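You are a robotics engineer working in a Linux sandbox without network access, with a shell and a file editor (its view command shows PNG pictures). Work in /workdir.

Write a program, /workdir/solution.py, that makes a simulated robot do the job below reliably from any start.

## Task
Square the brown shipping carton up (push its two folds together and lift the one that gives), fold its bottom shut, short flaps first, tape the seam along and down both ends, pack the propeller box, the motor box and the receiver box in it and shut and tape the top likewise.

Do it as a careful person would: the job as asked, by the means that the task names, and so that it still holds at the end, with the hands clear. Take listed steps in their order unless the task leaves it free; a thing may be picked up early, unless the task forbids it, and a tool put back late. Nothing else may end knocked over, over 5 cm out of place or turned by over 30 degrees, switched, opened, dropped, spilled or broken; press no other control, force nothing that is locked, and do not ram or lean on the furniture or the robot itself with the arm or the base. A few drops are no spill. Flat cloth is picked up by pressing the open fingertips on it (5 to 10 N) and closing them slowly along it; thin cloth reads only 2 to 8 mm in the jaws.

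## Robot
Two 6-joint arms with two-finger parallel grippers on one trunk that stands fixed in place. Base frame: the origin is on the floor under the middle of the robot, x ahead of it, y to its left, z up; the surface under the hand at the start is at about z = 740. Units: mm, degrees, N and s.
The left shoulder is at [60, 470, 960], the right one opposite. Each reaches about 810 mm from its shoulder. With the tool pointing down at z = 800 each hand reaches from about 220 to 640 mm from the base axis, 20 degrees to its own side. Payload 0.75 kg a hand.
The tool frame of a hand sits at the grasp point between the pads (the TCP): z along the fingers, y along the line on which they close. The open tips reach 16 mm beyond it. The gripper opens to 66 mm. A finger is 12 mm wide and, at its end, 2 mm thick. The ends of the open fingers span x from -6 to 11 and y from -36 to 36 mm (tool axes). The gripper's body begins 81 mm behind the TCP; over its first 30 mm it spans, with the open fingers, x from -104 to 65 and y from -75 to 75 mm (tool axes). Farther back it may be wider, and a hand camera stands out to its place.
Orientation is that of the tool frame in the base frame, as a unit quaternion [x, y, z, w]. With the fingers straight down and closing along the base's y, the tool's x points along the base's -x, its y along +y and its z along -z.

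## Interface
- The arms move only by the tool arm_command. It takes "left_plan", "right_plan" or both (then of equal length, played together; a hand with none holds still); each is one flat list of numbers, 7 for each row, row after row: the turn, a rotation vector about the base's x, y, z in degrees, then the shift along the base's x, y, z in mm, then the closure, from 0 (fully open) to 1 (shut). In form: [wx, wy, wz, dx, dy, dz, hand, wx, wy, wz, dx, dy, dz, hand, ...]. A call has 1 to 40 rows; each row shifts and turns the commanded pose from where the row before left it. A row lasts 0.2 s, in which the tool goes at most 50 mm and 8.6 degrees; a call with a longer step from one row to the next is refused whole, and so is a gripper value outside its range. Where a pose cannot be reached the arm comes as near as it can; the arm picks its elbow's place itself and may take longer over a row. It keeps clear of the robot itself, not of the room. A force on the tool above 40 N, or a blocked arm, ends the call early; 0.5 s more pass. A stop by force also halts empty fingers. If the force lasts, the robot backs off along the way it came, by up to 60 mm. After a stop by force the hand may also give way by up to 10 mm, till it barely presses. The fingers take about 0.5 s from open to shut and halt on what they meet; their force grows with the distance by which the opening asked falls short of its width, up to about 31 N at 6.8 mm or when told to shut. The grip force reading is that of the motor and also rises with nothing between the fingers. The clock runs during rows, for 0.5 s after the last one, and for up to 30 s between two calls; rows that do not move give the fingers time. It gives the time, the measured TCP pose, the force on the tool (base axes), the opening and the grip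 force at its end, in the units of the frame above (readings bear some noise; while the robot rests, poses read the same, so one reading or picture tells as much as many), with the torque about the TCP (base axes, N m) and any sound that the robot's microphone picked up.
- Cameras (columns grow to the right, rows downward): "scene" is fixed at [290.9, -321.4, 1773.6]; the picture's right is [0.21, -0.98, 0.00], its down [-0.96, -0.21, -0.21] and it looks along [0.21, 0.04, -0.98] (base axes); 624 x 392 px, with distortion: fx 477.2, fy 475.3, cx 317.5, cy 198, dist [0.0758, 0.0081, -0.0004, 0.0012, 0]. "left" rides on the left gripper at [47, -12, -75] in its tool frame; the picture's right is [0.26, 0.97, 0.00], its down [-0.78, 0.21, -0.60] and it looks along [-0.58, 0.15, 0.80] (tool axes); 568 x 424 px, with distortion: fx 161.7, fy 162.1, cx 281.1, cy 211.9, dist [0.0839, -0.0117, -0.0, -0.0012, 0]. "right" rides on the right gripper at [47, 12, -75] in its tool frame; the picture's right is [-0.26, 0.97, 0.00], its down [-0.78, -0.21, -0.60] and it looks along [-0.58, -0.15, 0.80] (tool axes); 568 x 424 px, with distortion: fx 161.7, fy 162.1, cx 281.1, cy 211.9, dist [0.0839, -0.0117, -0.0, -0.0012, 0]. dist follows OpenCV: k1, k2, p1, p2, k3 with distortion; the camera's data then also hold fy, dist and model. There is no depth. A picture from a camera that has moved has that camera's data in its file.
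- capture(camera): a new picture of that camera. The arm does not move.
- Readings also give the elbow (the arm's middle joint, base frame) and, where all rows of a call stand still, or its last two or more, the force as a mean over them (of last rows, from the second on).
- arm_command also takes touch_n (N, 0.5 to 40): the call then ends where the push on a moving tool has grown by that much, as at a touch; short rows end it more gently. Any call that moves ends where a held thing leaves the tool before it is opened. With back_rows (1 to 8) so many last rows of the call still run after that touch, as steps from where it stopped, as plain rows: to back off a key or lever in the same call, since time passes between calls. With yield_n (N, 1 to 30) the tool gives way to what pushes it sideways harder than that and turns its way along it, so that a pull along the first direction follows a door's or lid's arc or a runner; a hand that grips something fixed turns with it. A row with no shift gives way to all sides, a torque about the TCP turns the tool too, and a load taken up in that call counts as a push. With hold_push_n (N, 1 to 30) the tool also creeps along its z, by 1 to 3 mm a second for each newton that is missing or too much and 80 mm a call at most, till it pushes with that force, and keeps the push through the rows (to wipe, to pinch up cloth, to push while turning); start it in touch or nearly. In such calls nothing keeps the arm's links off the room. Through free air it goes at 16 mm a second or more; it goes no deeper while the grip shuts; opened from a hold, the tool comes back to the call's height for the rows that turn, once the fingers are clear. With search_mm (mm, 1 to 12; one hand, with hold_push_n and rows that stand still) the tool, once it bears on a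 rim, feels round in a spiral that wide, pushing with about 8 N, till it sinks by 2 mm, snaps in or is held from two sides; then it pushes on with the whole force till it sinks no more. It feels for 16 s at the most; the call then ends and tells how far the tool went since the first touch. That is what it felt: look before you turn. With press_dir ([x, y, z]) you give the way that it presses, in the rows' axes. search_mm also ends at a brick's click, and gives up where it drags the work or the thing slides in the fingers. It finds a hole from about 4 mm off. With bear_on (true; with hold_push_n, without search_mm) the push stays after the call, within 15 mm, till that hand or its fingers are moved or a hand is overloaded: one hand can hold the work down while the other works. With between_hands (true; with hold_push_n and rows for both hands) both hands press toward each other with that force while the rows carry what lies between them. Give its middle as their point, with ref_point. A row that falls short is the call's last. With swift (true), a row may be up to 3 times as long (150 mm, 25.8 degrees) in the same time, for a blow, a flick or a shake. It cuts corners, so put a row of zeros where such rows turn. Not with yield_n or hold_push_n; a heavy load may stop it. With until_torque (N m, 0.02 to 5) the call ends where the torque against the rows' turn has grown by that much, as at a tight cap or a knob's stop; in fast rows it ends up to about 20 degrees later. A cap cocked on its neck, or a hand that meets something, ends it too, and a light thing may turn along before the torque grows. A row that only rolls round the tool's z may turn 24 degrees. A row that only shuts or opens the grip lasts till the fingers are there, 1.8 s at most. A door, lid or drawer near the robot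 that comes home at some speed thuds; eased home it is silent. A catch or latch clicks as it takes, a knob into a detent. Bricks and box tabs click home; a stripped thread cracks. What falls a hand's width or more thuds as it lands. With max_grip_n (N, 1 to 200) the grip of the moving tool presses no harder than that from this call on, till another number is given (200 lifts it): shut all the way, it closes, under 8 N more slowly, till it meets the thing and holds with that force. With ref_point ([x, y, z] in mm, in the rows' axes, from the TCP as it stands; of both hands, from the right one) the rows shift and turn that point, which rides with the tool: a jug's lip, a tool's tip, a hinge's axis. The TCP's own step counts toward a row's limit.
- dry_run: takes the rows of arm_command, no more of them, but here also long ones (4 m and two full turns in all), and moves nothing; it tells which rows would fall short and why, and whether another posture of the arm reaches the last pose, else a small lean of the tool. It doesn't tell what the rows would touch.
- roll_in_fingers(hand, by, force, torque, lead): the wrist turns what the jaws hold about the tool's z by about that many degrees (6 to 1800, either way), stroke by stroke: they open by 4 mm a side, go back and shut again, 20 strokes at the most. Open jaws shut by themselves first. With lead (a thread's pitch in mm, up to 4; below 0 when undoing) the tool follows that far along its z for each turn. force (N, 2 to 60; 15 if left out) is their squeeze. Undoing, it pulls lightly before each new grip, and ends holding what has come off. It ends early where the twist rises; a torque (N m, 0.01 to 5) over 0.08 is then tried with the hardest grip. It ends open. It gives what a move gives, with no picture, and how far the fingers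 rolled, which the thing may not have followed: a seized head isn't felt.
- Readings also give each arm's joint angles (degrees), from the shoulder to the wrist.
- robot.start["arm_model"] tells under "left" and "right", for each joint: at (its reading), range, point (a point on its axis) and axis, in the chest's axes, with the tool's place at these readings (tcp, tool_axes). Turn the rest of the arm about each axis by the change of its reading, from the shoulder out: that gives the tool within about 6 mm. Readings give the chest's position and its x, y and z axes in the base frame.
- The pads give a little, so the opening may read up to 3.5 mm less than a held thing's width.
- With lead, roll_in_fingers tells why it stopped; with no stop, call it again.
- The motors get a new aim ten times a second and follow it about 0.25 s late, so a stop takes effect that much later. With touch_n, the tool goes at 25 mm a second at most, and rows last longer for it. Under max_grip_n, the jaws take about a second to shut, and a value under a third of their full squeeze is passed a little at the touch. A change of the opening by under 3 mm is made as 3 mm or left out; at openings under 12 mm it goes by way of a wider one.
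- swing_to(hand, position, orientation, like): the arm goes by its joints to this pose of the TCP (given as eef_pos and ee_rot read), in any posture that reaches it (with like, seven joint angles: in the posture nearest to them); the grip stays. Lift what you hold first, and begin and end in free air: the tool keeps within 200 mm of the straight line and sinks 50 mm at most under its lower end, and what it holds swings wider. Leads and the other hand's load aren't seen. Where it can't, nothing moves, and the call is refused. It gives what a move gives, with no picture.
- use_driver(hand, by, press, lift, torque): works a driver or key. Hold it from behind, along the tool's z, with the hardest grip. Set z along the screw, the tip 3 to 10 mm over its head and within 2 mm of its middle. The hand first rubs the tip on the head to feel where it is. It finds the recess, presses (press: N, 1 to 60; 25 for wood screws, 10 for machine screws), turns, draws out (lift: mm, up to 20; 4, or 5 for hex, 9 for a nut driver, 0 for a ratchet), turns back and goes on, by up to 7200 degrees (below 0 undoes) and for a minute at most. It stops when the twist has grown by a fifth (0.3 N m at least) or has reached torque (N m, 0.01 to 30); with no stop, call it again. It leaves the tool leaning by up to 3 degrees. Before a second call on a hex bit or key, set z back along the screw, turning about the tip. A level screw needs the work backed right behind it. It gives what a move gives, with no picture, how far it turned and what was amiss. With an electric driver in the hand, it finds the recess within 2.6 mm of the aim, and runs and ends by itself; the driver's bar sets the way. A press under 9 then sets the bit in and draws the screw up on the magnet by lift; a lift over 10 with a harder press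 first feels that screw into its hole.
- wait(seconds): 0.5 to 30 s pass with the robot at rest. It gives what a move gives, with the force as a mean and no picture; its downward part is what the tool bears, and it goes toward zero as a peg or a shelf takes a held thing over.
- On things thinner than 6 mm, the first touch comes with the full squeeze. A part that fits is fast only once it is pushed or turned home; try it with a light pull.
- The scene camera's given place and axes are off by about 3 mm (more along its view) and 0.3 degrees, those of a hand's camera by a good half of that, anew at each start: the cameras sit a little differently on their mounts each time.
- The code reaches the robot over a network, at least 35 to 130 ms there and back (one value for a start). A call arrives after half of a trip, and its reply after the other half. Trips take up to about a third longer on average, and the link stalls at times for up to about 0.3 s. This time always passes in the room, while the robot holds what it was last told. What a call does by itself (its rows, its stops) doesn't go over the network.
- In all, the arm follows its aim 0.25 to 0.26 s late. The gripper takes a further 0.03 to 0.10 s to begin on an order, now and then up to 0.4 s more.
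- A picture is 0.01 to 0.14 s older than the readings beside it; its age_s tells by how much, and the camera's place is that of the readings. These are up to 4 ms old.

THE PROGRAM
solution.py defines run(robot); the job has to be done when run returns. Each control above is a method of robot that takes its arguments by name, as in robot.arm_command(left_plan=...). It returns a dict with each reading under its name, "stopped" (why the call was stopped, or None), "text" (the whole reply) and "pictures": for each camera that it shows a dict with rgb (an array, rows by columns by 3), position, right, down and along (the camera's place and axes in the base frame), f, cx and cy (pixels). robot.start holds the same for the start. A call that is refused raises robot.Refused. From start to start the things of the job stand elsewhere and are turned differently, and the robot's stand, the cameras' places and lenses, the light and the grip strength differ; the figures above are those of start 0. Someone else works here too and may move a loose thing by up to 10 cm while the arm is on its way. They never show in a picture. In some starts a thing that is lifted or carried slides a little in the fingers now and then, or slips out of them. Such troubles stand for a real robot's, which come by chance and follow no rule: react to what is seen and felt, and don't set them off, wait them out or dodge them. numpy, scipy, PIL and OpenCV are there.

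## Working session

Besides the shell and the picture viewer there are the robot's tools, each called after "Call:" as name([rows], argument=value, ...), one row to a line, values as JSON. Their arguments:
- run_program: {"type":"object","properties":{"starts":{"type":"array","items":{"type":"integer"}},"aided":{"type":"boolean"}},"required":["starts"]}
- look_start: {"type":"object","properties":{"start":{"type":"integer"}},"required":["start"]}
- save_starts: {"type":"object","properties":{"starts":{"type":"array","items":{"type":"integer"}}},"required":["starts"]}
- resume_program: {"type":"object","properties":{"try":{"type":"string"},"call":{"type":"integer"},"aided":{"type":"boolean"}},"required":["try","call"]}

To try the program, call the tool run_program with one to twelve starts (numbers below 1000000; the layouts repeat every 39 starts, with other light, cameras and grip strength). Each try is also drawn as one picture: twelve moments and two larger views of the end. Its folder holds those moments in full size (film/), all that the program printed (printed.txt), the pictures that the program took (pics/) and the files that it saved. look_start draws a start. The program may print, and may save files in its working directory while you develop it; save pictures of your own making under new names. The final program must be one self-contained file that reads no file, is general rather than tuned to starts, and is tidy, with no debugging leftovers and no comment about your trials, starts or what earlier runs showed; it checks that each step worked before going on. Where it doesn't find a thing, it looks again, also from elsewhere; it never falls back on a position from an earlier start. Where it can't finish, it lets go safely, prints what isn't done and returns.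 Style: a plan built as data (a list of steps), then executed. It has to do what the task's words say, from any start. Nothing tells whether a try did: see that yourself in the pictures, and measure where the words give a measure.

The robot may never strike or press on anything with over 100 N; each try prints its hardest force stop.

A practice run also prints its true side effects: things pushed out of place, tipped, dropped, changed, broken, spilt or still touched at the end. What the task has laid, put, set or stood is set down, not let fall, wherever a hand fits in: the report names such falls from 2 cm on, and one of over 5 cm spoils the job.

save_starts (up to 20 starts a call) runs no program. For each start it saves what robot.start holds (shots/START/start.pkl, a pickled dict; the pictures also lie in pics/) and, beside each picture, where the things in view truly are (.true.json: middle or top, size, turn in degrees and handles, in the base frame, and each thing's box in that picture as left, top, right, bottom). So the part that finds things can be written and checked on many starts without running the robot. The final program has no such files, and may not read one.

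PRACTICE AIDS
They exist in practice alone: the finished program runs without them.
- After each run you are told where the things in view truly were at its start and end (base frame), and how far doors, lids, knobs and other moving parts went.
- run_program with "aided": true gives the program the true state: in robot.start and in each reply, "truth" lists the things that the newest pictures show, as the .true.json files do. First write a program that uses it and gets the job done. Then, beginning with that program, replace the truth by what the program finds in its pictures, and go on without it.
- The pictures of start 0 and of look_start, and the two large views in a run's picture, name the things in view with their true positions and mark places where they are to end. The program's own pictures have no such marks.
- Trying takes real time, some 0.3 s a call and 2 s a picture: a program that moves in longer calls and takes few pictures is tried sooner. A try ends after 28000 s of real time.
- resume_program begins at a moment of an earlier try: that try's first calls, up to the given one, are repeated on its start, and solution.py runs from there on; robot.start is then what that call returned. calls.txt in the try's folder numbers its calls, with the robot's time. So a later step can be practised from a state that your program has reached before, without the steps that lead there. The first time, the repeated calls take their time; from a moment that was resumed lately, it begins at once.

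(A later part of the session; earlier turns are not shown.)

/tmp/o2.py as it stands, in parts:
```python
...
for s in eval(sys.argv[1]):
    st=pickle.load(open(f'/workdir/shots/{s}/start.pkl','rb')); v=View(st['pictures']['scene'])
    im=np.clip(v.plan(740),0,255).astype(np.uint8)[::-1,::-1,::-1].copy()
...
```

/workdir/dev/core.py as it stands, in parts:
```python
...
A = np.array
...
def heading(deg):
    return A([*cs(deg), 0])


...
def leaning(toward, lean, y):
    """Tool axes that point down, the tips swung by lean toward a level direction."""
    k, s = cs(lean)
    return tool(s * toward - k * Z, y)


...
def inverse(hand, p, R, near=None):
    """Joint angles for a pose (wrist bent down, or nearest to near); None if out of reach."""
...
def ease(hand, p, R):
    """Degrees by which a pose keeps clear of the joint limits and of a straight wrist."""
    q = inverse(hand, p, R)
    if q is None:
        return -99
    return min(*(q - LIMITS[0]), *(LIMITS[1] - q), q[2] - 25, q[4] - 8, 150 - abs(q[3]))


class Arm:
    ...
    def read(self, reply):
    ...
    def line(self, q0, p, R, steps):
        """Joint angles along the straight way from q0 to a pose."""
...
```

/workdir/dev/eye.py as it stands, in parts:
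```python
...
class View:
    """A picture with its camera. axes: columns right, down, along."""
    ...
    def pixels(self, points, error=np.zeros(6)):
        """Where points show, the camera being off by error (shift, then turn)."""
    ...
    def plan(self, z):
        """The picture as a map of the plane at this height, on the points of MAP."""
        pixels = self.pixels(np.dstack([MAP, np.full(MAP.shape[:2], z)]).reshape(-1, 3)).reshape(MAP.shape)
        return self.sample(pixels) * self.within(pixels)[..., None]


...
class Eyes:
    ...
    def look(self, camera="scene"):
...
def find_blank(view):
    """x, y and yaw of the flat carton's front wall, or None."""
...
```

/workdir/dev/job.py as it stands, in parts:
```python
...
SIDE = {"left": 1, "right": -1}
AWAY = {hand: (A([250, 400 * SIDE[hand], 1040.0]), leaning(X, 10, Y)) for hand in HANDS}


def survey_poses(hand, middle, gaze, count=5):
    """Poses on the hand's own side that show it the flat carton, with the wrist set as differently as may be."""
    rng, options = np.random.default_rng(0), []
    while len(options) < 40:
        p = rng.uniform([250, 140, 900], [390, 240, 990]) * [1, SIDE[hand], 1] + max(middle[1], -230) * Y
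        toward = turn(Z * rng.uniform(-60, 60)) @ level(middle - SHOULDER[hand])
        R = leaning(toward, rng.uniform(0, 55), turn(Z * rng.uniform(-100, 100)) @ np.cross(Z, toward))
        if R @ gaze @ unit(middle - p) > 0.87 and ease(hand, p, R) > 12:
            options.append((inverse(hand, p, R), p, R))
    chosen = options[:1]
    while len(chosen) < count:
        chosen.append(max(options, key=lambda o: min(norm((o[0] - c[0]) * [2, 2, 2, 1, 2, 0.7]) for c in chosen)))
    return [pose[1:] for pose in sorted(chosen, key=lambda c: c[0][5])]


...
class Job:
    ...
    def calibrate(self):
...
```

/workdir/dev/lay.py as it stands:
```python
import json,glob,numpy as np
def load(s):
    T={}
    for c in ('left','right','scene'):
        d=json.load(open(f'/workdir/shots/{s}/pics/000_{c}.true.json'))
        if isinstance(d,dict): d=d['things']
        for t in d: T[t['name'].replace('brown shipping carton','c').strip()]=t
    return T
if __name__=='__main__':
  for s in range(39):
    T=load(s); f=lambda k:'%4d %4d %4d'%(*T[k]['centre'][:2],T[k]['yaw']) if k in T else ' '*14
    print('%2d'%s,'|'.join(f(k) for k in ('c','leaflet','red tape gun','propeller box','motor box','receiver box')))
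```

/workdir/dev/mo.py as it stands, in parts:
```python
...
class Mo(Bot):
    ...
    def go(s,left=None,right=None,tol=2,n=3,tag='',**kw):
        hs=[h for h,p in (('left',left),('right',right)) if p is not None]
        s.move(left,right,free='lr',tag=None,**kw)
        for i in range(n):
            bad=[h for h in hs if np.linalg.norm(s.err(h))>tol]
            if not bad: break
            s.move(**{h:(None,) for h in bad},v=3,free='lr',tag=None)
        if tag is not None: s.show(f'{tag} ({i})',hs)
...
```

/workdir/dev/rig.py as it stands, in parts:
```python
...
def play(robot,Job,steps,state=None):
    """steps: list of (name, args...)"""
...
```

```bash
cd /workdir; cat /tmp/p1.py; ls runs/067*; grep -n "" runs/067*/log.txt | tail -32 | cut -c1-180
```

```text
import sys; sys.path.insert(0,'/workdir/dev')
from tp import *
C=standing([385,20,182,90,-30,0,-30,0],True); yaw=182; HS=skin(np.concatenate([HAND_BODY,FINGERS[1:]]),5)
for size in ([140,45,35],[90,48,40],[100,55,30]):
 for side in (1,-1,0):
  way=[box_grip(A([385,20,z+0.])+side*along*heading(yaw),yaw+90,size,10,-side*tilt) for along,z,tilt in ((10,945,0),(20,900,6),(30,850,12),(40,820,16),(50,790,20),(62,749+abs(side)*size[1]/6,20))]
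  print(size,side,[(round(distance(p+HS@R.T,C)),int(np.argmin([distance(p+HS@R.T,c[None]) for c in C])),round(ease('left',p,R))) for p,R in way], (way[-1][1][:,2]@heading(yaw)).round(2))
258.pkl
268.pkl
283.pkl
calls.txt
film
film.png
log.txt
pics
printed.txt
solution.py
38:    truth [378.0, 127.0, 792.0] -1.0 90 BTF=-31 fTF=-31 LW=88
39:   saved 268
40:== pack motor box 1
41:    truth [378.0, 127.0, 792.0] -1.0 90 BTF=-31 fTF=-31 LW=88
42:   route left 1
43:[270 424s]  L p[328 263 841] e[1 -1 -3] r[0 0 0] F[-4 5 3] w66
44:[271 426s]  L p[325 266 772] e[-2 2 -2] r[0 0 0] F[2 -1 3] w66
45:[272 426s]  L p[327 264 774] e[0 0 0] r[0 0 0] F[-4 4 0] w66
46:[273 428s]  L p[327 263 775] e[1 -1 1] r[0 0 0] F[-3 3 0] w46
47:[274 429s]  L p[326 262 843] e[0 -2 -1] r[0 1 0] F[1 0 -7] w46
48:   route left 3
49:[275 436s]  L p[370 21 974] e[-3 2 -5] r[1 0 0] F[-8 12 -4] w46
50:[276 437s]  L p[370 19 976] e[-3 -1 -3] r[0 0 0] F[-9 12 -4] w46
51:[277 440s]  L p[345 19 822] e[1 -1 0] r[0 0 0] F[1 -1 2] w46
52:[278 442s]  L p[336 18 790] e[3 -1 1] r[0 0 0] F[3 -2 7] w46
53:    truth [378.0, 127.0, 792.0] -1.0 90 BBF=90 fBF=90 LBF=90 RBF=91 BTF=-31 fTF=-31 BW=92 LW=88 RW=88
54:[280 444s]  L p[335 18 790] e[3 -1 1] r[0 0 0] F[5 -5 -2] w66
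55:[281 447s]  L p[373 18 974] e[0 -1 -5] r[0 1 0] F[3 -2 -5] w66
56:    truth [378.0, 127.0, 792.0] -1.0 90 BBF=90 fBF=90 LBF=90 RBF=91 BTF=-31 fTF=-31 BW=92 LW=88 RW=88
57:{'name': 'motor box', 'centre': [323.0, 24.0, 767.0], 'size': [90.0, 48.0, 40.0], 'yaw': -89.0, 'tilt': 0, 'foot_top_z': [747.0, 787.0]}
58:   saved 283
59:== pack propeller box -1
60:    truth [378.0, 127.0, 792.0] -1.0 90 BBF=90 fBF=90 LBF=90 RBF=91 BTF=-31 fTF=-31 BW=92 LW=88 RW=88
61:Traceback (most recent call last):
62:  File "/workdir/dev/rig.py", line 88, in play
63:    try: getattr(job,st[0])(*st[1:]) if isinstance(st[0],str) else st[0](job,*st[1:])
64:                                                                   ~~~~~^^^^^^^^^^^^^
65:  File "/workdir/dev/tp.py", line 74, in pack
66:    j.robot.tr(); b=j.robot.truth[name]; j.pick(at(b['centre'],740),b['yaw'],b['size'],lean); j.stow(b['size'],side); print(j.robot.tr('left','scene').get(name))
67:                    ~~~~~~~~~~~~~^^^^^^
68:KeyError: 'propeller box'
69:
```

```bash
cd /workdir; cat /tmp/o2.py; cat > /tmp/b1.py <<'E'
import sys,pickle; sys.path.insert(0,'/workdir/dev')
from eye import *
import lay
rows=[]
for s in range(39):
    v=View(pickle.load(open(f'/workdir/shots/{s}/start.pkl','rb'))['pictures']['scene']); T=lay.load(s); r=[]
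    for n in ('propeller box','motor box','receiver box'):
        c=A(T[n]['centre']); u=v.pixels(c[None])[0]
        im=cv2.getRectSubPix(np.clip(v.rgb,0,255).astype(np.uint8),(76,76),tuple(map(float,u)))
        r.append(im)
    im=np.hstack(r).copy(); cv2.putText(im,str(s),(1,10),0,.4,(255,0,0),1); rows.append(im)
rows.append(rows[0]*0)
M=np.vstack([np.hstack(rows[i:i+5]) for i in range(0,40,5)])
cv2.imwrite('/workdir/v/b1.png',cv2.resize(M[:,:,::-1],None,fx=1.6,fy=1.6,interpolation=cv2.INTER_CUBIC))
E
python3 /tmp/b1.py
```

```text
import sys,pickle; sys.path.insert(0,'/workdir/dev')
from eye import *
ims=[]
for s in eval(sys.argv[1]):
    st=pickle.load(open(f'/workdir/shots/{s}/start.pkl','rb')); v=View(st['pictures']['scene'])
    im=np.clip(v.plan(740),0,255).astype(np.uint8)[::-1,::-1,::-1].copy()
    for x in (200,300,500,600): cv2.line(im,(0,189-(x-80)//4),(355,189-(x-80)//4),(0,255,255) if x in (300,500) else (0,160,160),1)
    for y in (300,0): cv2.line(im,(354-(y+860)//4,0),(354-(y+860)//4,190),(255,255,0),1)
    cv2.putText(im,str(s),(320,20),0,.6,(0,0,255),2); ims.append(im)
while len(ims)%5: ims.append(0*im)
cv2.imwrite('/workdir/v/a.png',np.vstack([np.hstack(ims[i:i+5]) for i in range(0,len(ims),5)]))
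```

View /workdir/v/b1.png

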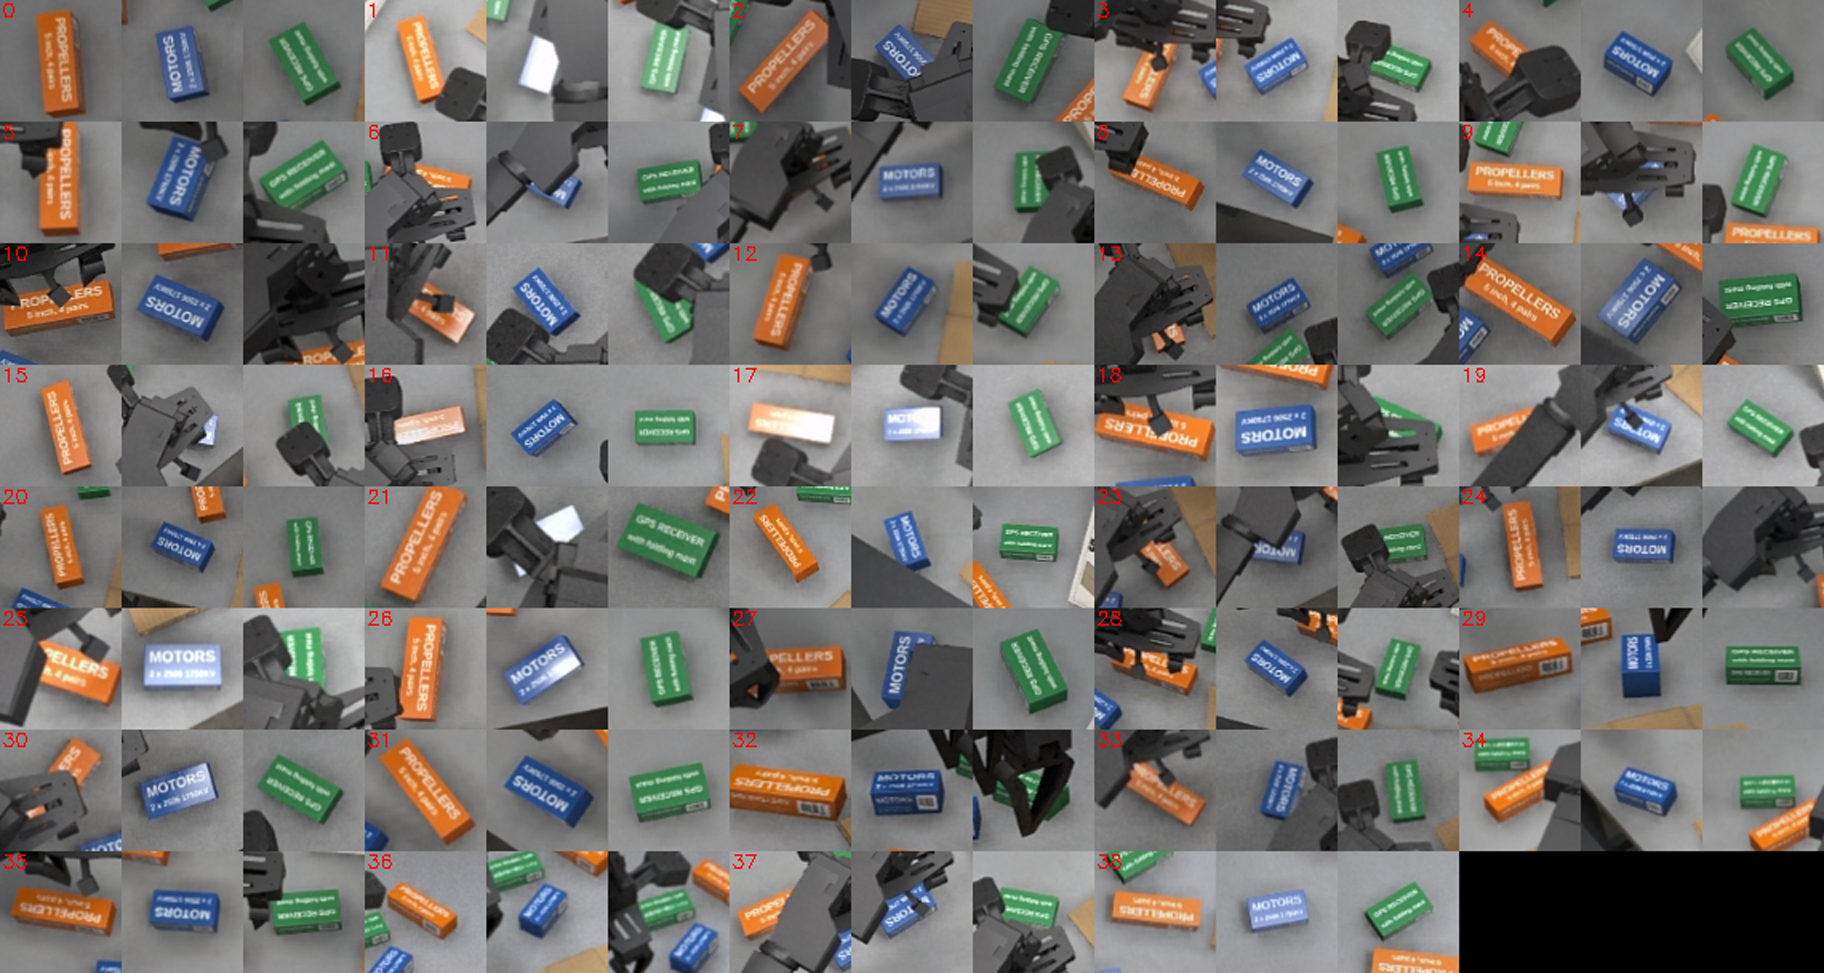

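```bash
cd /workdir; cp dev/job.py dev/job_067.py; cat > /tmp/e1.py <<'E'
import sys; sys.path.insert(0,'/workdir/dev')
from job import *
for h,p in (('left',[270,170,1000]),('left',[290,200,1000]),('right',[290,-570,1000]),('right',[320,-580,1000])):
  for lean in (-30,-20,-10):
    for yaw in (0,-25):
      R=leaning(heading(yaw),lean,heading(yaw+90)); print(h,p,lean,yaw,round(ease(h,A(p,float),R)),inverse(h,A(p,float),R).round())
E
python3 /tmp/e1.py; python3 - <<'E'
import sys; sys.path.insert(0,'/workdir/dev')
import lay
for s in (1,2,5,9,12,20,22): print(s,{k:v for k,v in lay.load(s).items() if k in('leaflet','red tape gun')})
E
```

```text
left [270, 170, 1000] -30 0 26 [-44.  15.  86. -21. 100. -44.]
left [270, 170, 1000] -30 -25 18 [-49.  20.  79. -12. 108. -25.]
left [270, 170, 1000] -20 0 33 [-47.  11.  90. -15.  93. -46.]
left [270, 170, 1000] -20 -25 27 [-50.  14.  85.  -9.  99. -25.]
left [270, 170, 1000] -10 0 40 [-51.   6.  94.  -8.  86. -50.]
left [270, 170, 1000] -10 -25 37 [-53.   8.  92.  -5.  89. -27.]
left [290, 200, 1000] -30 0 25 [-39.  15.  87. -19. 101. -39.]
left [290, 200, 1000] -30 -25 18 [-44.  19.  81. -10. 108. -20.]
left [290, 200, 1000] -20 0 32 [-42.   9.  92. -13.  94. -41.]
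left [290, 200, 1000] -20 -25 27 [-46.  12.  88.  -7.  99. -21.]
left [290, 200, 1000] -10 0 40 [-46.   5.  96.  -7.  86. -45.]
left [290, 200, 1000] -10 -25 37 [-47.   6.  94.  -4.  89. -22.]
right [290, -570, 1000] -30 0 24 [-17.  -0. 107.  -9. 102. -16.]
right [290, -570, 1000] -30 -25 23 [-24.   1. 106.   1. 103.   1.]
right [290, -570, 1000] -20 0 32 [-19.  -7. 111.  -6.  94. -18.]
right [290, -570, 1000] -20 -25 31 [-24.  -6. 111.   0.  95.   1.]
right [290, -570, 1000] -10 0 40 [-21. -13. 116.  -4.  86. -20.]
right [290, -570, 1000] -10 -25 39 [-24. -12. 116.   0.  87.   1.]
right [320, -580, 1000] -30 0 23 [-17.   5. 100.  -9. 103. -17.]
right [320, -580, 1000] -30 -25 21 [-23.   6.  99.   1. 105.   2.]
right [320, -580, 1000] -20 0 31 [-19.  -1. 105.  -6.  95. -18.]
right [320, -580, 1000] -20 -25 30 [-23.  -0. 104.   1.  96.   2.]
right [320, -580, 1000] -10 0 40 [-20.  -7. 110.  -3.  86. -20.]
right [320, -580, 1000] -10 -25 39 [-23.  -7. 110.   0.  87.   2.]
1 {'red tape gun': {'name': 'red tape gun', 'centre': [469.0, -577.0, 769.0], 'size': [307.0, 125.0, 58.0], 'yaw': -13.0, 'tilt': 0, 'foot_top_z': [740.0, 798.0], 'handles': [[374.0, -573.0, 769.0]], 'box': [316, 14, 395, 87]}, 'leaflet': {'name': 'leaflet', 'centre': [768.0, -207.0, 873.0], 'size': [420.0, 193.0, 265.0], 'yaw': -92.0, 'tilt': 0, 'foot_top_z': [740.0, 1005.0], 'box': [81, -6, 266, 200]}}
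2 {'leaflet': {'name': 'leaflet', 'centre': [692.0, -157.0, 873.0], 'size': [420.0, 193.0, 265.0], 'yaw': -99.0, 'tilt': 0, 'foot_top_z': [740.0, 1005.0], 'box': [10, -8, 227, 230]}}
5 {'leaflet': {'name': 'leaflet', 'centre': [635.0, -267.0, 873.0], 'size': [420.0, 193.0, 265.0], 'yaw': -91.0, 'tilt': 0, 'foot_top_z': [740.0, 1005.0], 'box': [275, -2, 526, 136]}, 'red tape gun': {'name': 'red tape gun', 'centre': [430.0, -654.0, 769.0], 'size': [307.0, 125.0, 58.0], 'yaw': -4.0, 'tilt': 0, 'foot_top_z': [740.0, 798.0], 'handles': [[335.0, -666.0, 769.0]], 'box': [535, 117, 617, 211]}}
9 {'red tape gun': {'name': 'red tape gun', 'centre': [404.0, -546.0, 769.0], 'size': [307.0, 125.0, 58.0], 'yaw': 10.0, 'tilt': 0, 'foot_top_z': [740.0, 798.0], 'handles': [[315.0, -579.0, 769.0]], 'box': [482, 137, 542, 269]}, 'leaflet': {'name': 'leaflet', 'centre': [764.0, -190.0, 873.0], 'size': [420.0, 193.0, 265.0], 'yaw': -90.0, 'tilt': 0, 'foot_top_z': [740.0, 1005.0], 'box': [286, -4, 492, 101]}}
12 {'leaflet': {'name': 'leaflet', 'centre': [688.0, -273.0, 873.0], 'size': [420.0, 193.0, 265.0], 'yaw': -94.0, 'tilt': 0, 'foot_top_z': [740.0, 1005.0], 'box': [303, -5, 526, 149]}, 'red tape gun': {'name': 'red tape gun', 'centre': [448.0, -584.0, 769.0], 'size': [307.0, 125.0, 58.0], 'yaw': -2.0, 'tilt': 0, 'foot_top_z': [740.0, 798.0], 'handles': [[354.0, -598.0, 769.0]], 'box': [470, 150, 543, 273]}}
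20 {'leaflet': {'name': 'leaflet', 'centre': [751.0, -116.0, 873.0], 'size': [420.0, 193.0, 265.0], 'yaw': -73.0, 'tilt': 0, 'foot_top_z': [740.0, 1005.0], 'box': [309, 21, 481, 134]}}
22 {'red tape gun': {'name': 'red tape gun', 'centre': [475.0, -531.0, 769.0], 'size': [307.0, 125.0, 58.0], 'yaw': -15.0, 'tilt': 0, 'foot_top_z': [740.0, 798.0], 'handles': [[380.0, -525.0, 769.0]], 'box': [447, 229, 547, 312]}}
```

```bash
cd /workdir; python3 - <<'E'
import re
s=open('dev/job.py').read()
s=s.replace('''def survey_poses(''','''OVERVIEW = {hand: (A([290, y, 1000.0]), leaning(X, -20, Y)) for hand, y in (("left", 190), ("right", -570))}


def survey_poses(''',1).replace('''for hand in HANDS}


OVERVIEW''','''for hand in HANDS}
OVERVIEW''',1)
open('dev/job.py','w').write(s)
E
cat >> dev/tp.py <<'E'
def collect(j):
    j.body.go(**AWAY,by_joints=True,within=99)
    first=j.eyes.look(); print(find_blank(first),find_blank.info)
    j.calibrate()
    j.body.go(**OVERVIEW,by_joints=True,within=99)
    V={c:j.eyes.look(c) for c in ('left','right')}; q={h:j.body[h].q for h in HANDS}
    j.body.go(**AWAY,by_joints=True,within=99)
    V['scene']=j.eyes.look(); V['left2']=j.eyes.look('left'); V['right2']=j.eyes.look('right')
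    pickle.dump((V,q,j.robot.truth),open('views.pk','wb'))
E
cat > solution.py <<'E'
import sys; sys.path.insert(0,'/workdir/dev')
from tp import *
steps=[(collect,)]
def run(robot):
    play(robot,Job,steps)
E
```

```text
(no output)
```

Call:
run_program(starts=[22,5,7,2,0,17], aided=true)

```text
start 22: the program ran to its end; ended at 36 s after 25 calls; force stops 0; side effects: none; picture: runs/068_start22/film.png
truly, at the start (base frame, mm): brown shipping carton middle [336.0, -79.0, 742.0], turned -102.0 degrees; propeller box middle [423.0, 168.0, 757.0], turned 67.0 degrees; brown shipping carton inside top [292.0, -70.0, 828.0], turned -102.0 degrees; motor box middle [226.0, 160.0, 760.0], turned -127.0 degrees; receiver box middle [558.0, 172.0, 755.0], turned -63.0 degrees; red tape gun middle [475.0, -531.0, 769.0], turned -15.0 degrees; brown shipping carton right top flap middle [383.0, -298.0, 745.0], turned to -0.0 degrees (shut 90.0, open 0.0); brown shipping carton back top flap middle [394.0, -264.0, 752.0], turned to 0.0 degrees (shut 90.0, open 0.0); brown shipping carton right wall middle [295.0, -280.0, 745.0], turned to 2.0 degrees (shut 90.0, open 0.0); brown shipping carton back wall middle [302.0, -245.0, 752.0], turned to 178.0 degrees (shut 90.0, open 0.0); brown shipping carton left wall middle [343.0, -45.0, 749.0], turned to 2.0 degrees (shut 90.0, open 0.0); brown shipping carton left bottom flap middle [255.0, -27.0, 749.0], turned to 0.0 degrees (shut 90.0, open 0.0); brown shipping carton left top flap middle [431.0, -63.0, 749.0], turned to 0.0 degrees (shut 90.0, open 0.0); brown shipping carton front bottom flap middle [244.0, -60.0, 742.0], turned to 0.0 degrees (shut 90.0, open 0.0); brown shipping carton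 back bottom flap middle [210.0, -227.0, 752.0], turned to 0.0 degrees (shut 90.0, open 0.0); brown shipping carton front top flap middle [428.0, -98.0, 742.0], turned to 0.0 degrees (shut 90.0, open 0.0)
truly, at the end (base frame, mm): brown shipping carton middle [336.0, -79.0, 742.0], turned -102.0 degrees; propeller box middle [423.0, 168.0, 757.0], turned 67.0 degrees; brown shipping carton inside top [292.0, -70.0, 828.0], turned -102.0 degrees; motor box middle [226.0, 160.0, 760.0], turned -127.0 degrees; receiver box middle [558.0, 172.0, 755.0], turned -63.0 degrees; brown shipping carton right wall middle [295.0, -280.0, 745.0], turned to 2.0 degrees (shut 90.0, open 0.0); brown shipping carton right bottom flap middle [207.0, -262.0, 745.0], turned to -0.0 degrees (shut 90.0, open 0.0); brown shipping carton back wall middle [302.0, -245.0, 752.0], turned to 178.0 degrees (shut 90.0, open 0.0); brown shipping carton back bottom flap middle [210.0, -227.0, 752.0], turned to 0.0 degrees (shut 90.0, open 0.0); brown shipping carton back top flap middle [394.0, -264.0, 752.0], turned to 0.0 degrees (shut 90.0, open 0.0); red tape gun middle [475.0, -531.0, 769.0], turned -15.0 degrees
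truly, parts that move: brown shipping carton right top flap turns from 90 (shut) to 0 (open) degrees: -0 at the start, -0 to -0 on the way, -0 at the end; brown shipping carton back top flap turns from 90 (shut) to 0 (open) degrees: 0 at the start, 0 to 0 on the way, 0 at the end; brown shipping carton right wall turns from 90 (shut) to 0 (open) degrees: 2 at the start, 2 to 2 on the way, 2 at the end; brown shipping carton back wall turns from 90 (shut) to 0 (open) degrees: 178 at the start, 178 to 178 on the way, 178 at the end; brown shipping carton left wall turns from 90 (shut) to 0 (open) degrees: 2 at the start, 2 to 2 on the way, 2 at the end; brown shipping carton left bottom flap turns from 90 (shut) to 0 (open) degrees: 0 at the start, 0 to 0 on the way, 0 at the end; brown shipping carton left top flap turns from 90 (shut) to 0 (open) degrees: 0 at the start, 0 to 0 on the way, 0 at the end; brown shipping carton front bottom flap turns from 90 (shut) to 0 (open) degrees: 0 at the start, 0 to 0 on the way, 0 at the end

start 5: the program ran to its end; ended at 42 s after 25 calls; force stops 0; side effects: none; picture: runs/068_start5/film.png
truly, at the start (base frame, mm): brown shipping carton middle [362.0, -232.0, 742.0], turned -94.0 degrees; propeller box middle [382.0, 4.0, 757.0], turned -169.0 degrees; brown shipping carton inside top [317.0, -228.0, 828.0], turned -94.0 degrees; motor box middle [323.0, 141.0, 760.0], turned 172.0 degrees; receiver box middle [560.0, 62.0, 755.0], turned -45.0 degrees; brown shipping carton back wall middle [350.0, -401.0, 752.0], turned to 178.0 degrees (shut 90.0, open 0.0); brown shipping carton back top flap middle [444.0, -408.0, 752.0], turned to 0.0 degrees (shut 90.0, open 0.0); brown shipping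 carton back bottom flap middle [256.0, -395.0, 752.0], turned to 0.0 degrees (shut 90.0, open 0.0); leaflet middle [635.0, -267.0, 873.0], turned -91.0 degrees; brown shipping carton front top flap middle [455.0, -238.0, 742.0], turned to 0.0 degrees (shut 90.0, open 0.0); brown shipping carton left top flap middle [454.0, -203.0, 749.0], turned to 0.0 degrees (shut 90.0, open 0.0); brown shipping carton left wall middle [364.0, -197.0, 749.0], turned to 2.0 degrees (shut 90.0, open 0.0); brown shipping carton left bottom flap middle [275.0, -190.0, 749.0], turned to 0.0 degrees (shut 90.0, open 0.0); brown shipping carton front bottom flap middle [268.0, -225.0, 742.0], turned to 0.0 degrees (shut 90.0, open 0.0); red tape gun middle [430.0, -654.0, 769.0], turned -4.0 degrees
truly, at the end (base frame, mm): brown shipping carton middle [362.0, -232.0, 742.0], turned -94.0 degrees; propeller box middle [382.0, 4.0, 757.0], turned -169.0 degrees; brown shipping carton inside top [317.0, -228.0, 828.0], turned -94.0 degrees; motor box middle [323.0, 141.0, 760.0], turned 172.0 degrees; receiver box middle [560.0, 62.0, 755.0], turned -45.0 degrees; brown shipping carton back bottom flap middle [256.0, -395.0, 752.0], turned to 0.0 degrees (shut 90.0, open 0.0); brown shipping carton back wall middle [350.0, -401.0, 752.0], turned to 178.0 degrees (shut 90.0, open 0.0); brown shipping carton back top flap middle [444.0, -408.0, 752.0], turned to 0.0 degrees (shut 90.0, open 0.0); brown shipping carton front bottom flap middle [268.0, -225.0, 742.0], turned to 0.0 degrees (shut 90.0, open 0.0); brown shipping carton left bottom flap middle [275.0, -190.0, 749.0], turned to 0.0 degrees (shut 90.0, open 0.0); brown shipping carton left wall middle [364.0, -197.0, 749.0],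 turned to 2.0 degrees (shut 90.0, open 0.0); brown shipping carton front top flap middle [455.0, -238.0, 742.0], turned to 0.0 degrees (shut 90.0, open 0.0); brown shipping carton left top flap middle [454.0, -203.0, 749.0], turned to 0.0 degrees (shut 90.0, open 0.0); red tape gun middle [430.0, -654.0, 769.0], turned -4.0 degrees
truly, parts that move: brown shipping carton back wall turns from 90 (shut) to 0 (open) degrees: 178 at the start, 178 to 178 on the way, 178 at the end; brown shipping carton back top flap turns from 90 (shut) to 0 (open) degrees: 0 at the start, 0 to 0 on the way, 0 at the end; brown shipping carton back bottom flap turns from 90 (shut) to 0 (open) degrees: 0 at the start, 0 to 0 on the way, 0 at the end; brown shipping carton front top flap turns from 90 (shut) to 0 (open) degrees: 0 at the start, 0 to 0 on the way, 0 at the end; brown shipping carton left top flap turns from 90 (shut) to 0 (open) degrees: 0 at the start, 0 to 0 on the way, 0 at the end; brown shipping carton left wall turns from 90 (shut) to 0 (open) degrees: 2 at the start, 2 to 2 on the way, 2 at the end; brown shipping carton left bottom flap turns from 90 (shut) to 0 (open) degrees: 0 at the start, 0 to 0 on the way, 0 at the end; brown shipping carton front bottom flap turns from 90 (shut) to 0 (open) degrees: 0 at the start, 0 to 0 on the way, 0 at the end

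start 7: the program ran to its end; ended at 40 s after 25 calls; force stops 0; side effects: none; picture: runs/068_start7/film.png
truly, at the start (base frame, mm): brown shipping carton middle [358.0, -87.0, 742.0], turned -90.0 degrees; propeller box middle [438.0, 136.0, 757.0], turned -81.0 degrees; brown shipping carton inside top [313.0, -88.0, 828.0], turned -90.0 degrees; motor box middle [307.0, 244.0, 760.0], turned -111.0 degrees; receiver box middle [588.0, 163.0, 755.0], turned 159.0 degrees; brown shipping carton left wall middle [358.0, -52.0, 749.0], turned to 2.0 degrees (shut 90.0, open 0.0); brown shipping carton left bottom flap middle [268.0, -53.0, 749.0], turned to 0.0 degrees (shut 90.0, open 0.0); brown shipping carton left top flap middle [447.0, -51.0, 749.0], turned to 0.0 degrees (shut 90.0, open 0.0); brown shipping carton front bottom flap middle [264.0, -88.0, 742.0], turned to 0.0 degrees (shut 90.0, open 0.0); brown shipping carton front top flap middle [452.0, -86.0, 742.0], turned to 0.0 degrees (shut 90.0, open 0.0); brown shipping carton back bottom flap middle [265.0, -258.0, 752.0], turned to 0.0 degrees (shut 90.0, open 0.0); brown shipping carton back wall middle [359.0, -257.0, 752.0], turned to 178.0 degrees (shut 90.0, open 0.0); brown shipping carton back top flap middle [453.0, -256.0, 752.0], turned to 0.0 degrees (shut 90.0, open 0.0)
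truly, at the end (base frame, mm): brown shipping carton middle [358.0, -87.0, 742.0], turned -90.0 degrees; propeller box middle [438.0, 136.0, 757.0], turned -81.0 degrees; brown shipping carton inside top [313.0, -88.0, 828.0], turned -90.0 degrees; motor box middle [307.0, 244.0, 760.0], turned -111.0 degrees; receiver box middle [588.0, 163.0, 755.0], turned 159.0 degrees; brown shipping carton back bottom flap middle [265.0, -258.0, 752.0], turned to 0.0 degrees (shut 90.0, open 0.0); brown shipping carton back wall middle [359.0, -257.0, 752.0], turned to 178.0 degrees (shut 90.0, open 0.0); red tape gun middle [450.0, -526.0, 769.0], turned -12.0 degrees; brown shipping carton back top flap middle [453.0, -256.0, 752.0], turned to 0.0 degrees (shut 90.0, open 0.0); brown shipping carton front bottom flap middle [264.0, -88.0, 742.0], turned to 0.0 degrees (shut 90.0, open 0.0)
truly, parts that move: brown shipping carton left wall turns from 90 (shut) to 0 (open) degrees: 2 at the start, 2 to 2 on the way, 2 at the end; brown shipping carton left bottom flap turns from 90 (shut) to 0 (open) degrees: 0 at the start, 0 to 0 on the way, 0 at the end; brown shipping carton left top flap turns from 90 (shut) to 0 (open) degrees: 0 at the start, 0 to 0 on the way, 0 at the end; brown shipping carton front bottom flap turns from 90 (shut) to 0 (open) degrees: 0 at the start, 0 to 0 on the way, 0 at the end; brown shipping carton front top flap turns from 90 (shut) to 0 (open) degrees: 0 at the start, 0 to 0 on the way, 0 at the end; brown shipping carton back bottom flap turns from 90 (shut) to 0 (open) degrees: 0 at the start, 0 to 0 on the way, 0 at the end; brown shipping carton back wall turns from 90 (shut) to 0 (open) degrees: 178 at the start, 178 to 178 on the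 way, 178 at the end; brown shipping carton back top flap turns from 90 (shut) to 0 (open) degrees: 0 at the start, 0 to 0 on the way, 0 at the end

start 2: the program ran to its end; ended at 40 s after 26 calls; force stops 0; side effects: none; picture: runs/068_start2/film.png
truly, at the start (base frame, mm): brown shipping carton middle [258.0, -121.0, 742.0], turned -90.0 degrees; propeller box middle [397.0, 203.0, 757.0], turned -120.0 degrees; brown shipping carton inside top [214.0, -121.0, 828.0], turned -90.0 degrees; motor box middle [384.0, 37.0, 760.0], turned -34.0 degrees; receiver box middle [506.0, 179.0, 755.0], turned 78.0 degrees; brown shipping carton back top flap middle [351.0, -292.0, 752.0], turned to 0.0 degrees (shut 90.0, open 0.0); brown shipping carton back wall middle [257.0, -291.0, 752.0], turned to 178.0 degrees (shut 90.0, open 0.0); brown shipping carton front top flap middle [352.0, -122.0, 742.0], turned to 0.0 degrees (shut 90.0, open 0.0); brown shipping carton left top flap middle [348.0, -87.0, 749.0], turned to 0.0 degrees (shut 90.0, open 0.0); brown shipping carton left wall middle [258.0, -86.0, 749.0], turned to 2.0 degrees (shut 90.0, open 0.0); brown shipping carton back bottom flap middle [164.0, -291.0, 752.0], turned to 0.0 degrees (shut 90.0, open 0.0); brown shipping carton front bottom flap middle [164.0, -121.0, 742.0], turned to 0.0 degrees (shut 90.0, open 0.0); brown shipping carton left bottom flap middle [168.0, -86.0, 749.0], turned to 0.0 degrees (shut 90.0, open 0.0); leaflet middle [692.0, -157.0, 873.0], turned -99.0 degrees
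truly, at the end (base frame, mm): brown shipping carton middle [258.0, -121.0, 742.0], turned -90.0 degrees; propeller box middle [397.0, 203.0, 757.0], turned -120.0 degrees; brown shipping carton inside top [214.0, -121.0, 828.0], turned -90.0 degrees; motor box middle [384.0, 37.0, 760.0], turned -34.0 degrees; receiver box middle [506.0, 179.0, 755.0], turned 78.0 degrees; brown shipping carton back wall middle [257.0, -291.0, 752.0], turned to 178.0 degrees (shut 90.0, open 0.0); brown shipping carton back bottom flap middle [164.0, -291.0, 752.0], turned to 0.0 degrees (shut 90.0, open 0.0); brown shipping carton back top flap middle [351.0, -292.0, 752.0], turned to 0.0 degrees (shut 90.0, open 0.0); red tape gun middle [454.0, -590.0, 769.0], turned 11.0 degrees; brown shipping carton front bottom flap middle [164.0, -121.0, 742.0], turned to 0.0 degrees (shut 90.0, open 0.0); brown shipping carton front top flap middle [352.0, -122.0, 742.0], turned to 0.0 degrees (shut 90.0, open 0.0); brown shipping carton left wall middle [258.0, -86.0, 749.0], turned to 2.0 degrees (shut 90.0, open 0.0); brown shipping carton left bottom flap middle [168.0, -86.0, 749.0], turned to 0.0 degrees (shut 90.0, open 0.0); brown shipping carton left top flap middle [348.0, -87.0, 749.0], turned to 0.0 degrees (shut 90.0, open 0.0)
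truly, parts that move: brown shipping carton back top flap turns from 90 (shut) to 0 (open) degrees: 0 at the start, 0 to 0 on the way, 0 at the end; brown shipping carton back wall turns from 90 (shut) to 0 (open) degrees: 178 at the start, 178 to 178 on the way, 178 at the end; brown shipping carton front top flap turns from 90 (shut) to 0 (open) degrees: 0 at the start, 0 to 0 on the way, 0 at the end; brown shipping carton left top flap turns from 90 (shut) to 0 (open) degrees: 0 at the start, 0 to 0 on the way, 0 at the end; brown shipping carton left wall turns from 90 (shut) to 0 (open) degrees: 2 at the start, 2 to 2 on the way, 2 at the end; brown shipping carton back bottom flap turns from 90 (shut) to 0 (open) degrees: 0 at the start, 0 to 0 on the way, 0 at the end; brown shipping carton front bottom flap turns from 90 (shut) to 0 (open) degrees: 0 at the start, 0 to 0 on the way, 0 at the end; brown shipping carton left bottom flap turns from 90 (shut) to 0 (open) degrees: 0 at the start, 0 to 0 on the way, 0 at the end

start 0: the program ran to its end; ended at 28 s after 25 calls; force stops 0; side effects: none; picture: runs/068_start0/film.png
truly, at the start (base frame, mm): brown shipping carton middle [500.0, -244.0, 742.0], turned -83.0 degrees; propeller box middle [535.0, 101.0, 757.0], turned -159.0 degrees; brown shipping carton inside top [455.0, -250.0, 828.0], turned -83.0 degrees; motor box middle [435.0, -39.0, 760.0], turned 26.0 degrees; receiver box middle [573.0, -38.0, 755.0], turned 43.0 degrees; brown shipping carton front bottom flap middle [407.0, -256.0, 742.0], turned to 0.0 degrees (shut 90.0, open 0.0); brown shipping carton left bottom flap middle [406.0, -221.0, 749.0], turned to 0.0 degrees (shut 90.0, open 0.0);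 brown shipping carton back bottom flap middle [428.0, -425.0, 752.0], turned to 0.0 degrees (shut 90.0, open 0.0); brown shipping carton left wall middle [495.0, -210.0, 749.0], turned to 2.0 degrees (shut 90.0, open 0.0); brown shipping carton back wall middle [521.0, -413.0, 752.0], turned to 178.0 degrees (shut 90.0, open 0.0); brown shipping carton left top flap middle [584.0, -198.0, 749.0], turned to 0.0 degrees (shut 90.0, open 0.0); brown shipping carton front top flap middle [593.0, -232.0, 742.0], turned to 0.0 degrees (shut 90.0, open 0.0); brown shipping carton back top flap middle [614.0, -401.0, 752.0], turned to 0.0 degrees (shut 90.0, open 0.0)
truly, at the end (base frame, mm): brown shipping carton middle [500.0, -244.0, 742.0], turned -83.0 degrees; propeller box middle [535.0, 101.0, 757.0], turned -159.0 degrees; brown shipping carton inside top [455.0, -250.0, 828.0], turned -83.0 degrees; motor box middle [435.0, -39.0, 760.0], turned 26.0 degrees; receiver box middle [573.0, -38.0, 755.0], turned 43.0 degrees; brown shipping carton back bottom flap middle [428.0, -425.0, 752.0], turned to 0.0 degrees (shut 90.0, open 0.0); brown shipping carton front bottom flap middle [407.0, -256.0, 742.0], turned to 0.0 degrees (shut 90.0, open 0.0); brown shipping carton left bottom flap middle [406.0, -221.0, 749.0], turned to 0.0 degrees (shut 90.0, open 0.0); brown shipping carton back wall middle [521.0, -413.0, 752.0], turned to 178.0 degrees (shut 90.0, open 0.0); brown shipping carton left wall middle [495.0, -210.0, 749.0], turned to 2.0 degrees (shut 90.0, open 0.0)
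truly, parts that move: brown shipping carton front bottom flap turns from 90 (shut) to 0 (open) degrees: 0 at the start, 0 to 0 on the way, 0 at the end; brown shipping carton left bottom flap turns from 90 (shut) to 0 (open) degrees: 0 at the start, 0 to 0 on the way, 0 at the end; brown shipping carton back bottom flap turns from 90 (shut) to 0 (open) degrees: 0 at the start, 0 to 0 on the way, 0 at the end; brown shipping carton left wall turns from 90 (shut) to 0 (open) degrees: 2 at the start, 2 to 2 on the way, 2 at the end; brown shipping carton back wall turns from 90 (shut) to 0 (open) degrees: 178 at the start, 178 to 178 on the way, 178 at the end; brown shipping carton left top flap turns from 90 (shut) to 0 (open) degrees: 0 at the start, 0 to 0 on the way, 0 at the end; brown shipping carton front top flap turns from 90 (shut) to 0 (open) degrees: 0 at the start, 0 to 0 on the way, 0 at the end; brown shipping carton back top flap turns from 90 (shut) to 0 (open) degrees: 0 at the start, 0 to 0 on the way, 0 at the end

start 17: the program ran to its end; ended at 31 s after 25 calls; force stops 0; side effects: none; picture: runs/068_start17/film.png
truly, at the start (base frame, mm): brown shipping carton middle [466.0, -110.0, 742.0], turned -71.0 degrees; propeller box middle [450.0, 97.0, 757.0], turned 18.0 degrees; brown shipping carton inside top [424.0, -125.0, 828.0], turned -71.0 degrees; motor box middle [419.0, 249.0, 760.0], turned -151.0 degrees; receiver box middle [604.0, 183.0, 755.0], turned -37.0 degrees; brown shipping carton left bottom flap middle [370.0, -106.0, 749.0], turned to 0.0 degrees (shut 90.0, open 0.0); brown shipping carton front bottom flap middle [378.0, -141.0, 742.0], turned to 0.0 degrees (shut 90.0, open 0.0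); brown shipping carton left wall middle [455.0, -77.0, 749.0], turned to 2.0 degrees (shut 90.0, open 0.0); brown shipping carton back bottom flap middle [433.0, -301.0, 752.0], turned to 0.0 degrees (shut 90.0, open 0.0); brown shipping carton back wall middle [521.0, -271.0, 752.0], turned to 178.0 degrees (shut 90.0, open 0.0); brown shipping carton left top flap middle [540.0, -48.0, 749.0], turned to 0.0 degrees (shut 90.0, open 0.0); brown shipping carton front top flap middle [555.0, -80.0, 742.0], turned to 0.0 degrees (shut 90.0, open 0.0); brown shipping carton back top flap middle [610.0, -241.0, 752.0], turned to 0.0 degrees (shut 90.0, open 0.0)
truly, at the end (base frame, mm): brown shipping carton middle [466.0, -110.0, 742.0], turned -71.0 degrees; propeller box middle [450.0, 97.0, 757.0], turned 18.0 degrees; brown shipping carton inside top [424.0, -125.0, 828.0], turned -71.0 degrees; motor box middle [419.0, 249.0, 760.0], turned -151.0 degrees; receiver box middle [604.0, 183.0, 755.0], turned -37.0 degrees; brown shipping carton back bottom flap middle [433.0, -301.0, 752.0], turned to 0.0 degrees (shut 90.0, open 0.0); brown shipping carton right bottom flap middle [448.0, -333.0, 745.0], turned to -0.0 degrees (shut 90.0, open 0.0); brown shipping carton front bottom flap middle [378.0, -141.0, 742.0], turned to 0.0 degrees (shut 90.0, open 0.0); brown shipping carton back wall middle [521.0, -271.0, 752.0], turned to 178.0 degrees (shut 90.0, open 0.0); red tape gun middle [536.0, -522.0, 769.0], turned 21.0 degrees; brown shipping carton left bottom flap middle [370.0, -106.0, 749.0], turned to 0.0 degrees (shut 90.0, open 0.0)
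truly, parts that move: brown shipping carton left bottom flap turns from 90 (shut) to 0 (open) degrees: 0 at the start, 0 to 0 on the way, 0 at the end; brown shipping carton front bottom flap turns from 90 (shut) to 0 (open) degrees: 0 at the start, 0 to 0 on the way, 0 at the end; brown shipping carton left wall turns from 90 (shut) to 0 (open) degrees: 2 at the start, 2 to 2 on the way, 2 at the end; brown shipping carton back bottom flap turns from 90 (shut) to 0 (open) degrees: 0 at the start, 0 to 0 on the way, 0 at the end; brown shipping carton back wall turns from 90 (shut) to 0 (open) degrees: 178 at the start, 178 to 178 on the way, 178 at the end; brown shipping carton left top flap turns from 90 (shut) to 0 (open) degrees: 0 at the start, 0 to 0 on the way, 0 at the end; brown shipping carton front top flap turns from 90 (shut) to 0 (open) degrees: 0 at the start, 0 to 0 on the way, 0 at the end; brown shipping carton back top flap turns from 90 (shut) to 0 (open) degrees: 0 at the start, 0 to 0 on the way, 0 at the end
```

```bash
cd /workdir; for d in $(ls -d runs/* | tail -6); do echo $d; grep -v "^\[.*s\]" $d/log.txt | grep -v "view " | cut -c1-200; grep "view " $d/log.txt | awk '{printf "%s ", $(NF-1)}'; echo; done
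```

```text
runs/068_start0
== collect
[ 494.8 -249.7  -82.6] (np.float32(0.96070886), np.float64(0.9595959595959596))
   mount left [ 2.9 -0.9  0.3]
   mount right [-1.9 -1.5  2.7]
   bundle [ 0.3 -0.4  0.1 -3.  -1.9 -3.2 -0.6 -0.  -0.2 -0.3  2.1 -1.6  1.  -0.4 -3.9 -0.  -0.1 -0.3  2.8 -1.  -0.4] 0.35442406458631504 20
   saved 25
0.84 0.5 0.83 0.88 0.98 0.7 0.87 0.88 0.74 0.69 
runs/068_start17
== collect
[ 465.5 -114.4  -71.2] (np.float32(0.97524536), np.float64(0.9922480620155039))
   mount left [-1.7  1.7  2.2]
   mount right [-1.  -1.  -0.9]
   bundle [-0.1 -0.4  0.  -1.8 -3.  -2.4 -1.2 -0.1 -0.1  0.3  0.6  1.8  1.5 -0.8 -0.3 -0.  -0.3 -0.1  5.8 -2.  -0.2] 0.35294703773915936 32
   saved 25
0.93 0.95 0.79 0.85 0.98 0.9 0.88 0.79 0.91 0.71 
runs/068_start2
== collect
[ 309.5 -122.8  -89.9] (np.float32(0.80297697), np.float64(0.6434108527131783))
   mount left [ 1.1 -2.9  2.6]
   mount right [ 0.7 -0.7 -0.2]
   bundle [  3.2   0.   -0.4  -0.4   1.6   2.9  -1.5  -0.1  -0.4   1.8  -0.8  -3.9  -5.3   1.5  -0.7   0.3   0.9  -0.2 -22.4   7.4  -0.1] 0.9854387868053951 40
   saved 26
0.37 0.54 0.56 0.48 0.53 0.63 0.38 0.74 0.55 0.28 
runs/068_start22
== collect
[ 339.3  -69.3 -101.7] (np.float32(0.8992463), np.float64(0.6076388888888888))
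   mount left [ 1.   1.3 -1.1]
   mount right [-3.9  1.2  3.3]
   bundle [-0.3  0.2  0.2  4.7  3.7  1.7 -0.7 -0.2 -0.4  5.6  0.8  0.4 -1.  -0.   0.8 -0.1  0.1  0.3 -4.6 -0.8  0.6] 0.4733221551800656 22
   saved 25
0.75 0.65 0.85 0.68 0.71 0.77 0.69 0.64 0.87 0.72 
runs/068_start5
== collect
[ 365.7 -229.8  -93.7] (np.float32(0.88419247), np.float64(0.8959276018099548))
   mount left [-0.5  4.7 -0.1]
   mount right [ 0.2  0.3 -0.1]
   bundle [ 0.3 -0.5  0.1 -1.4 -0.3 -1.8 -1.6 -0.1 -0.1  4.5  0.3  2.  -1.4  0.2  1.2  0.   0.1 -0.2 -2.3 -0.5 -0.3] 0.307298347532593 40
   saved 25
0.59 0.89 0.77 0.78 0.87 0.73 0.81 0.74 0.93 0.9 
runs/068_start7
== collect
[357.1 -87.1 -89.3] (np.float32(0.952132), np.float64(0.9919354838709677))
   mount left [-0.7  0.1  2.8]
   mount right [-1.4 -0.1 -1.6]
   bundle [ 0.1 -0.4  0.2 -1.  -1.   1.1  0.4  0.1 -0.1 -1.2 -0.2  0.5  0.8 -0.6 -1.9  0.  -0.1 -0.2  3.2 -0.5 -0.3] 0.2980482014324261 19
   saved 25
0.8 0.77 0.89 0.89 0.77 0.74 0.68 0.56 0.85 0.89 
```

```bash
cd /workdir; cat > /tmp/v1.py <<'E'
import sys,pickle,glob; sys.path.insert(0,'/workdir/dev')
from eye import *
rows=[]
for d in sys.argv[1:]:
    V,q,T=pickle.load(open(f'/workdir/runs/{d}/views.pk','rb')); r=[]
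    for k in ('scene','left','right','left2','right2'):
        im=np.clip(V[k].plan(740),0,255).astype(np.uint8)[::-1,::-1,::-1].copy()
        for x in (200,300,500,600): cv2.line(im,(0,189-(x-80)//4),(12,189-(x-80)//4),(0,255,255),1)
        cv2.putText(im,d[9:]+k,(250,15),0,.5,(0,0,255),1); r.append(im)
    rows.append(np.hstack(r))
cv2.imwrite('/workdir/v/a.png',np.vstack(rows))
E
python3 /tmp/v1.py 068_start{22,5,7,2,0,17}
```

```text
(no output)
```

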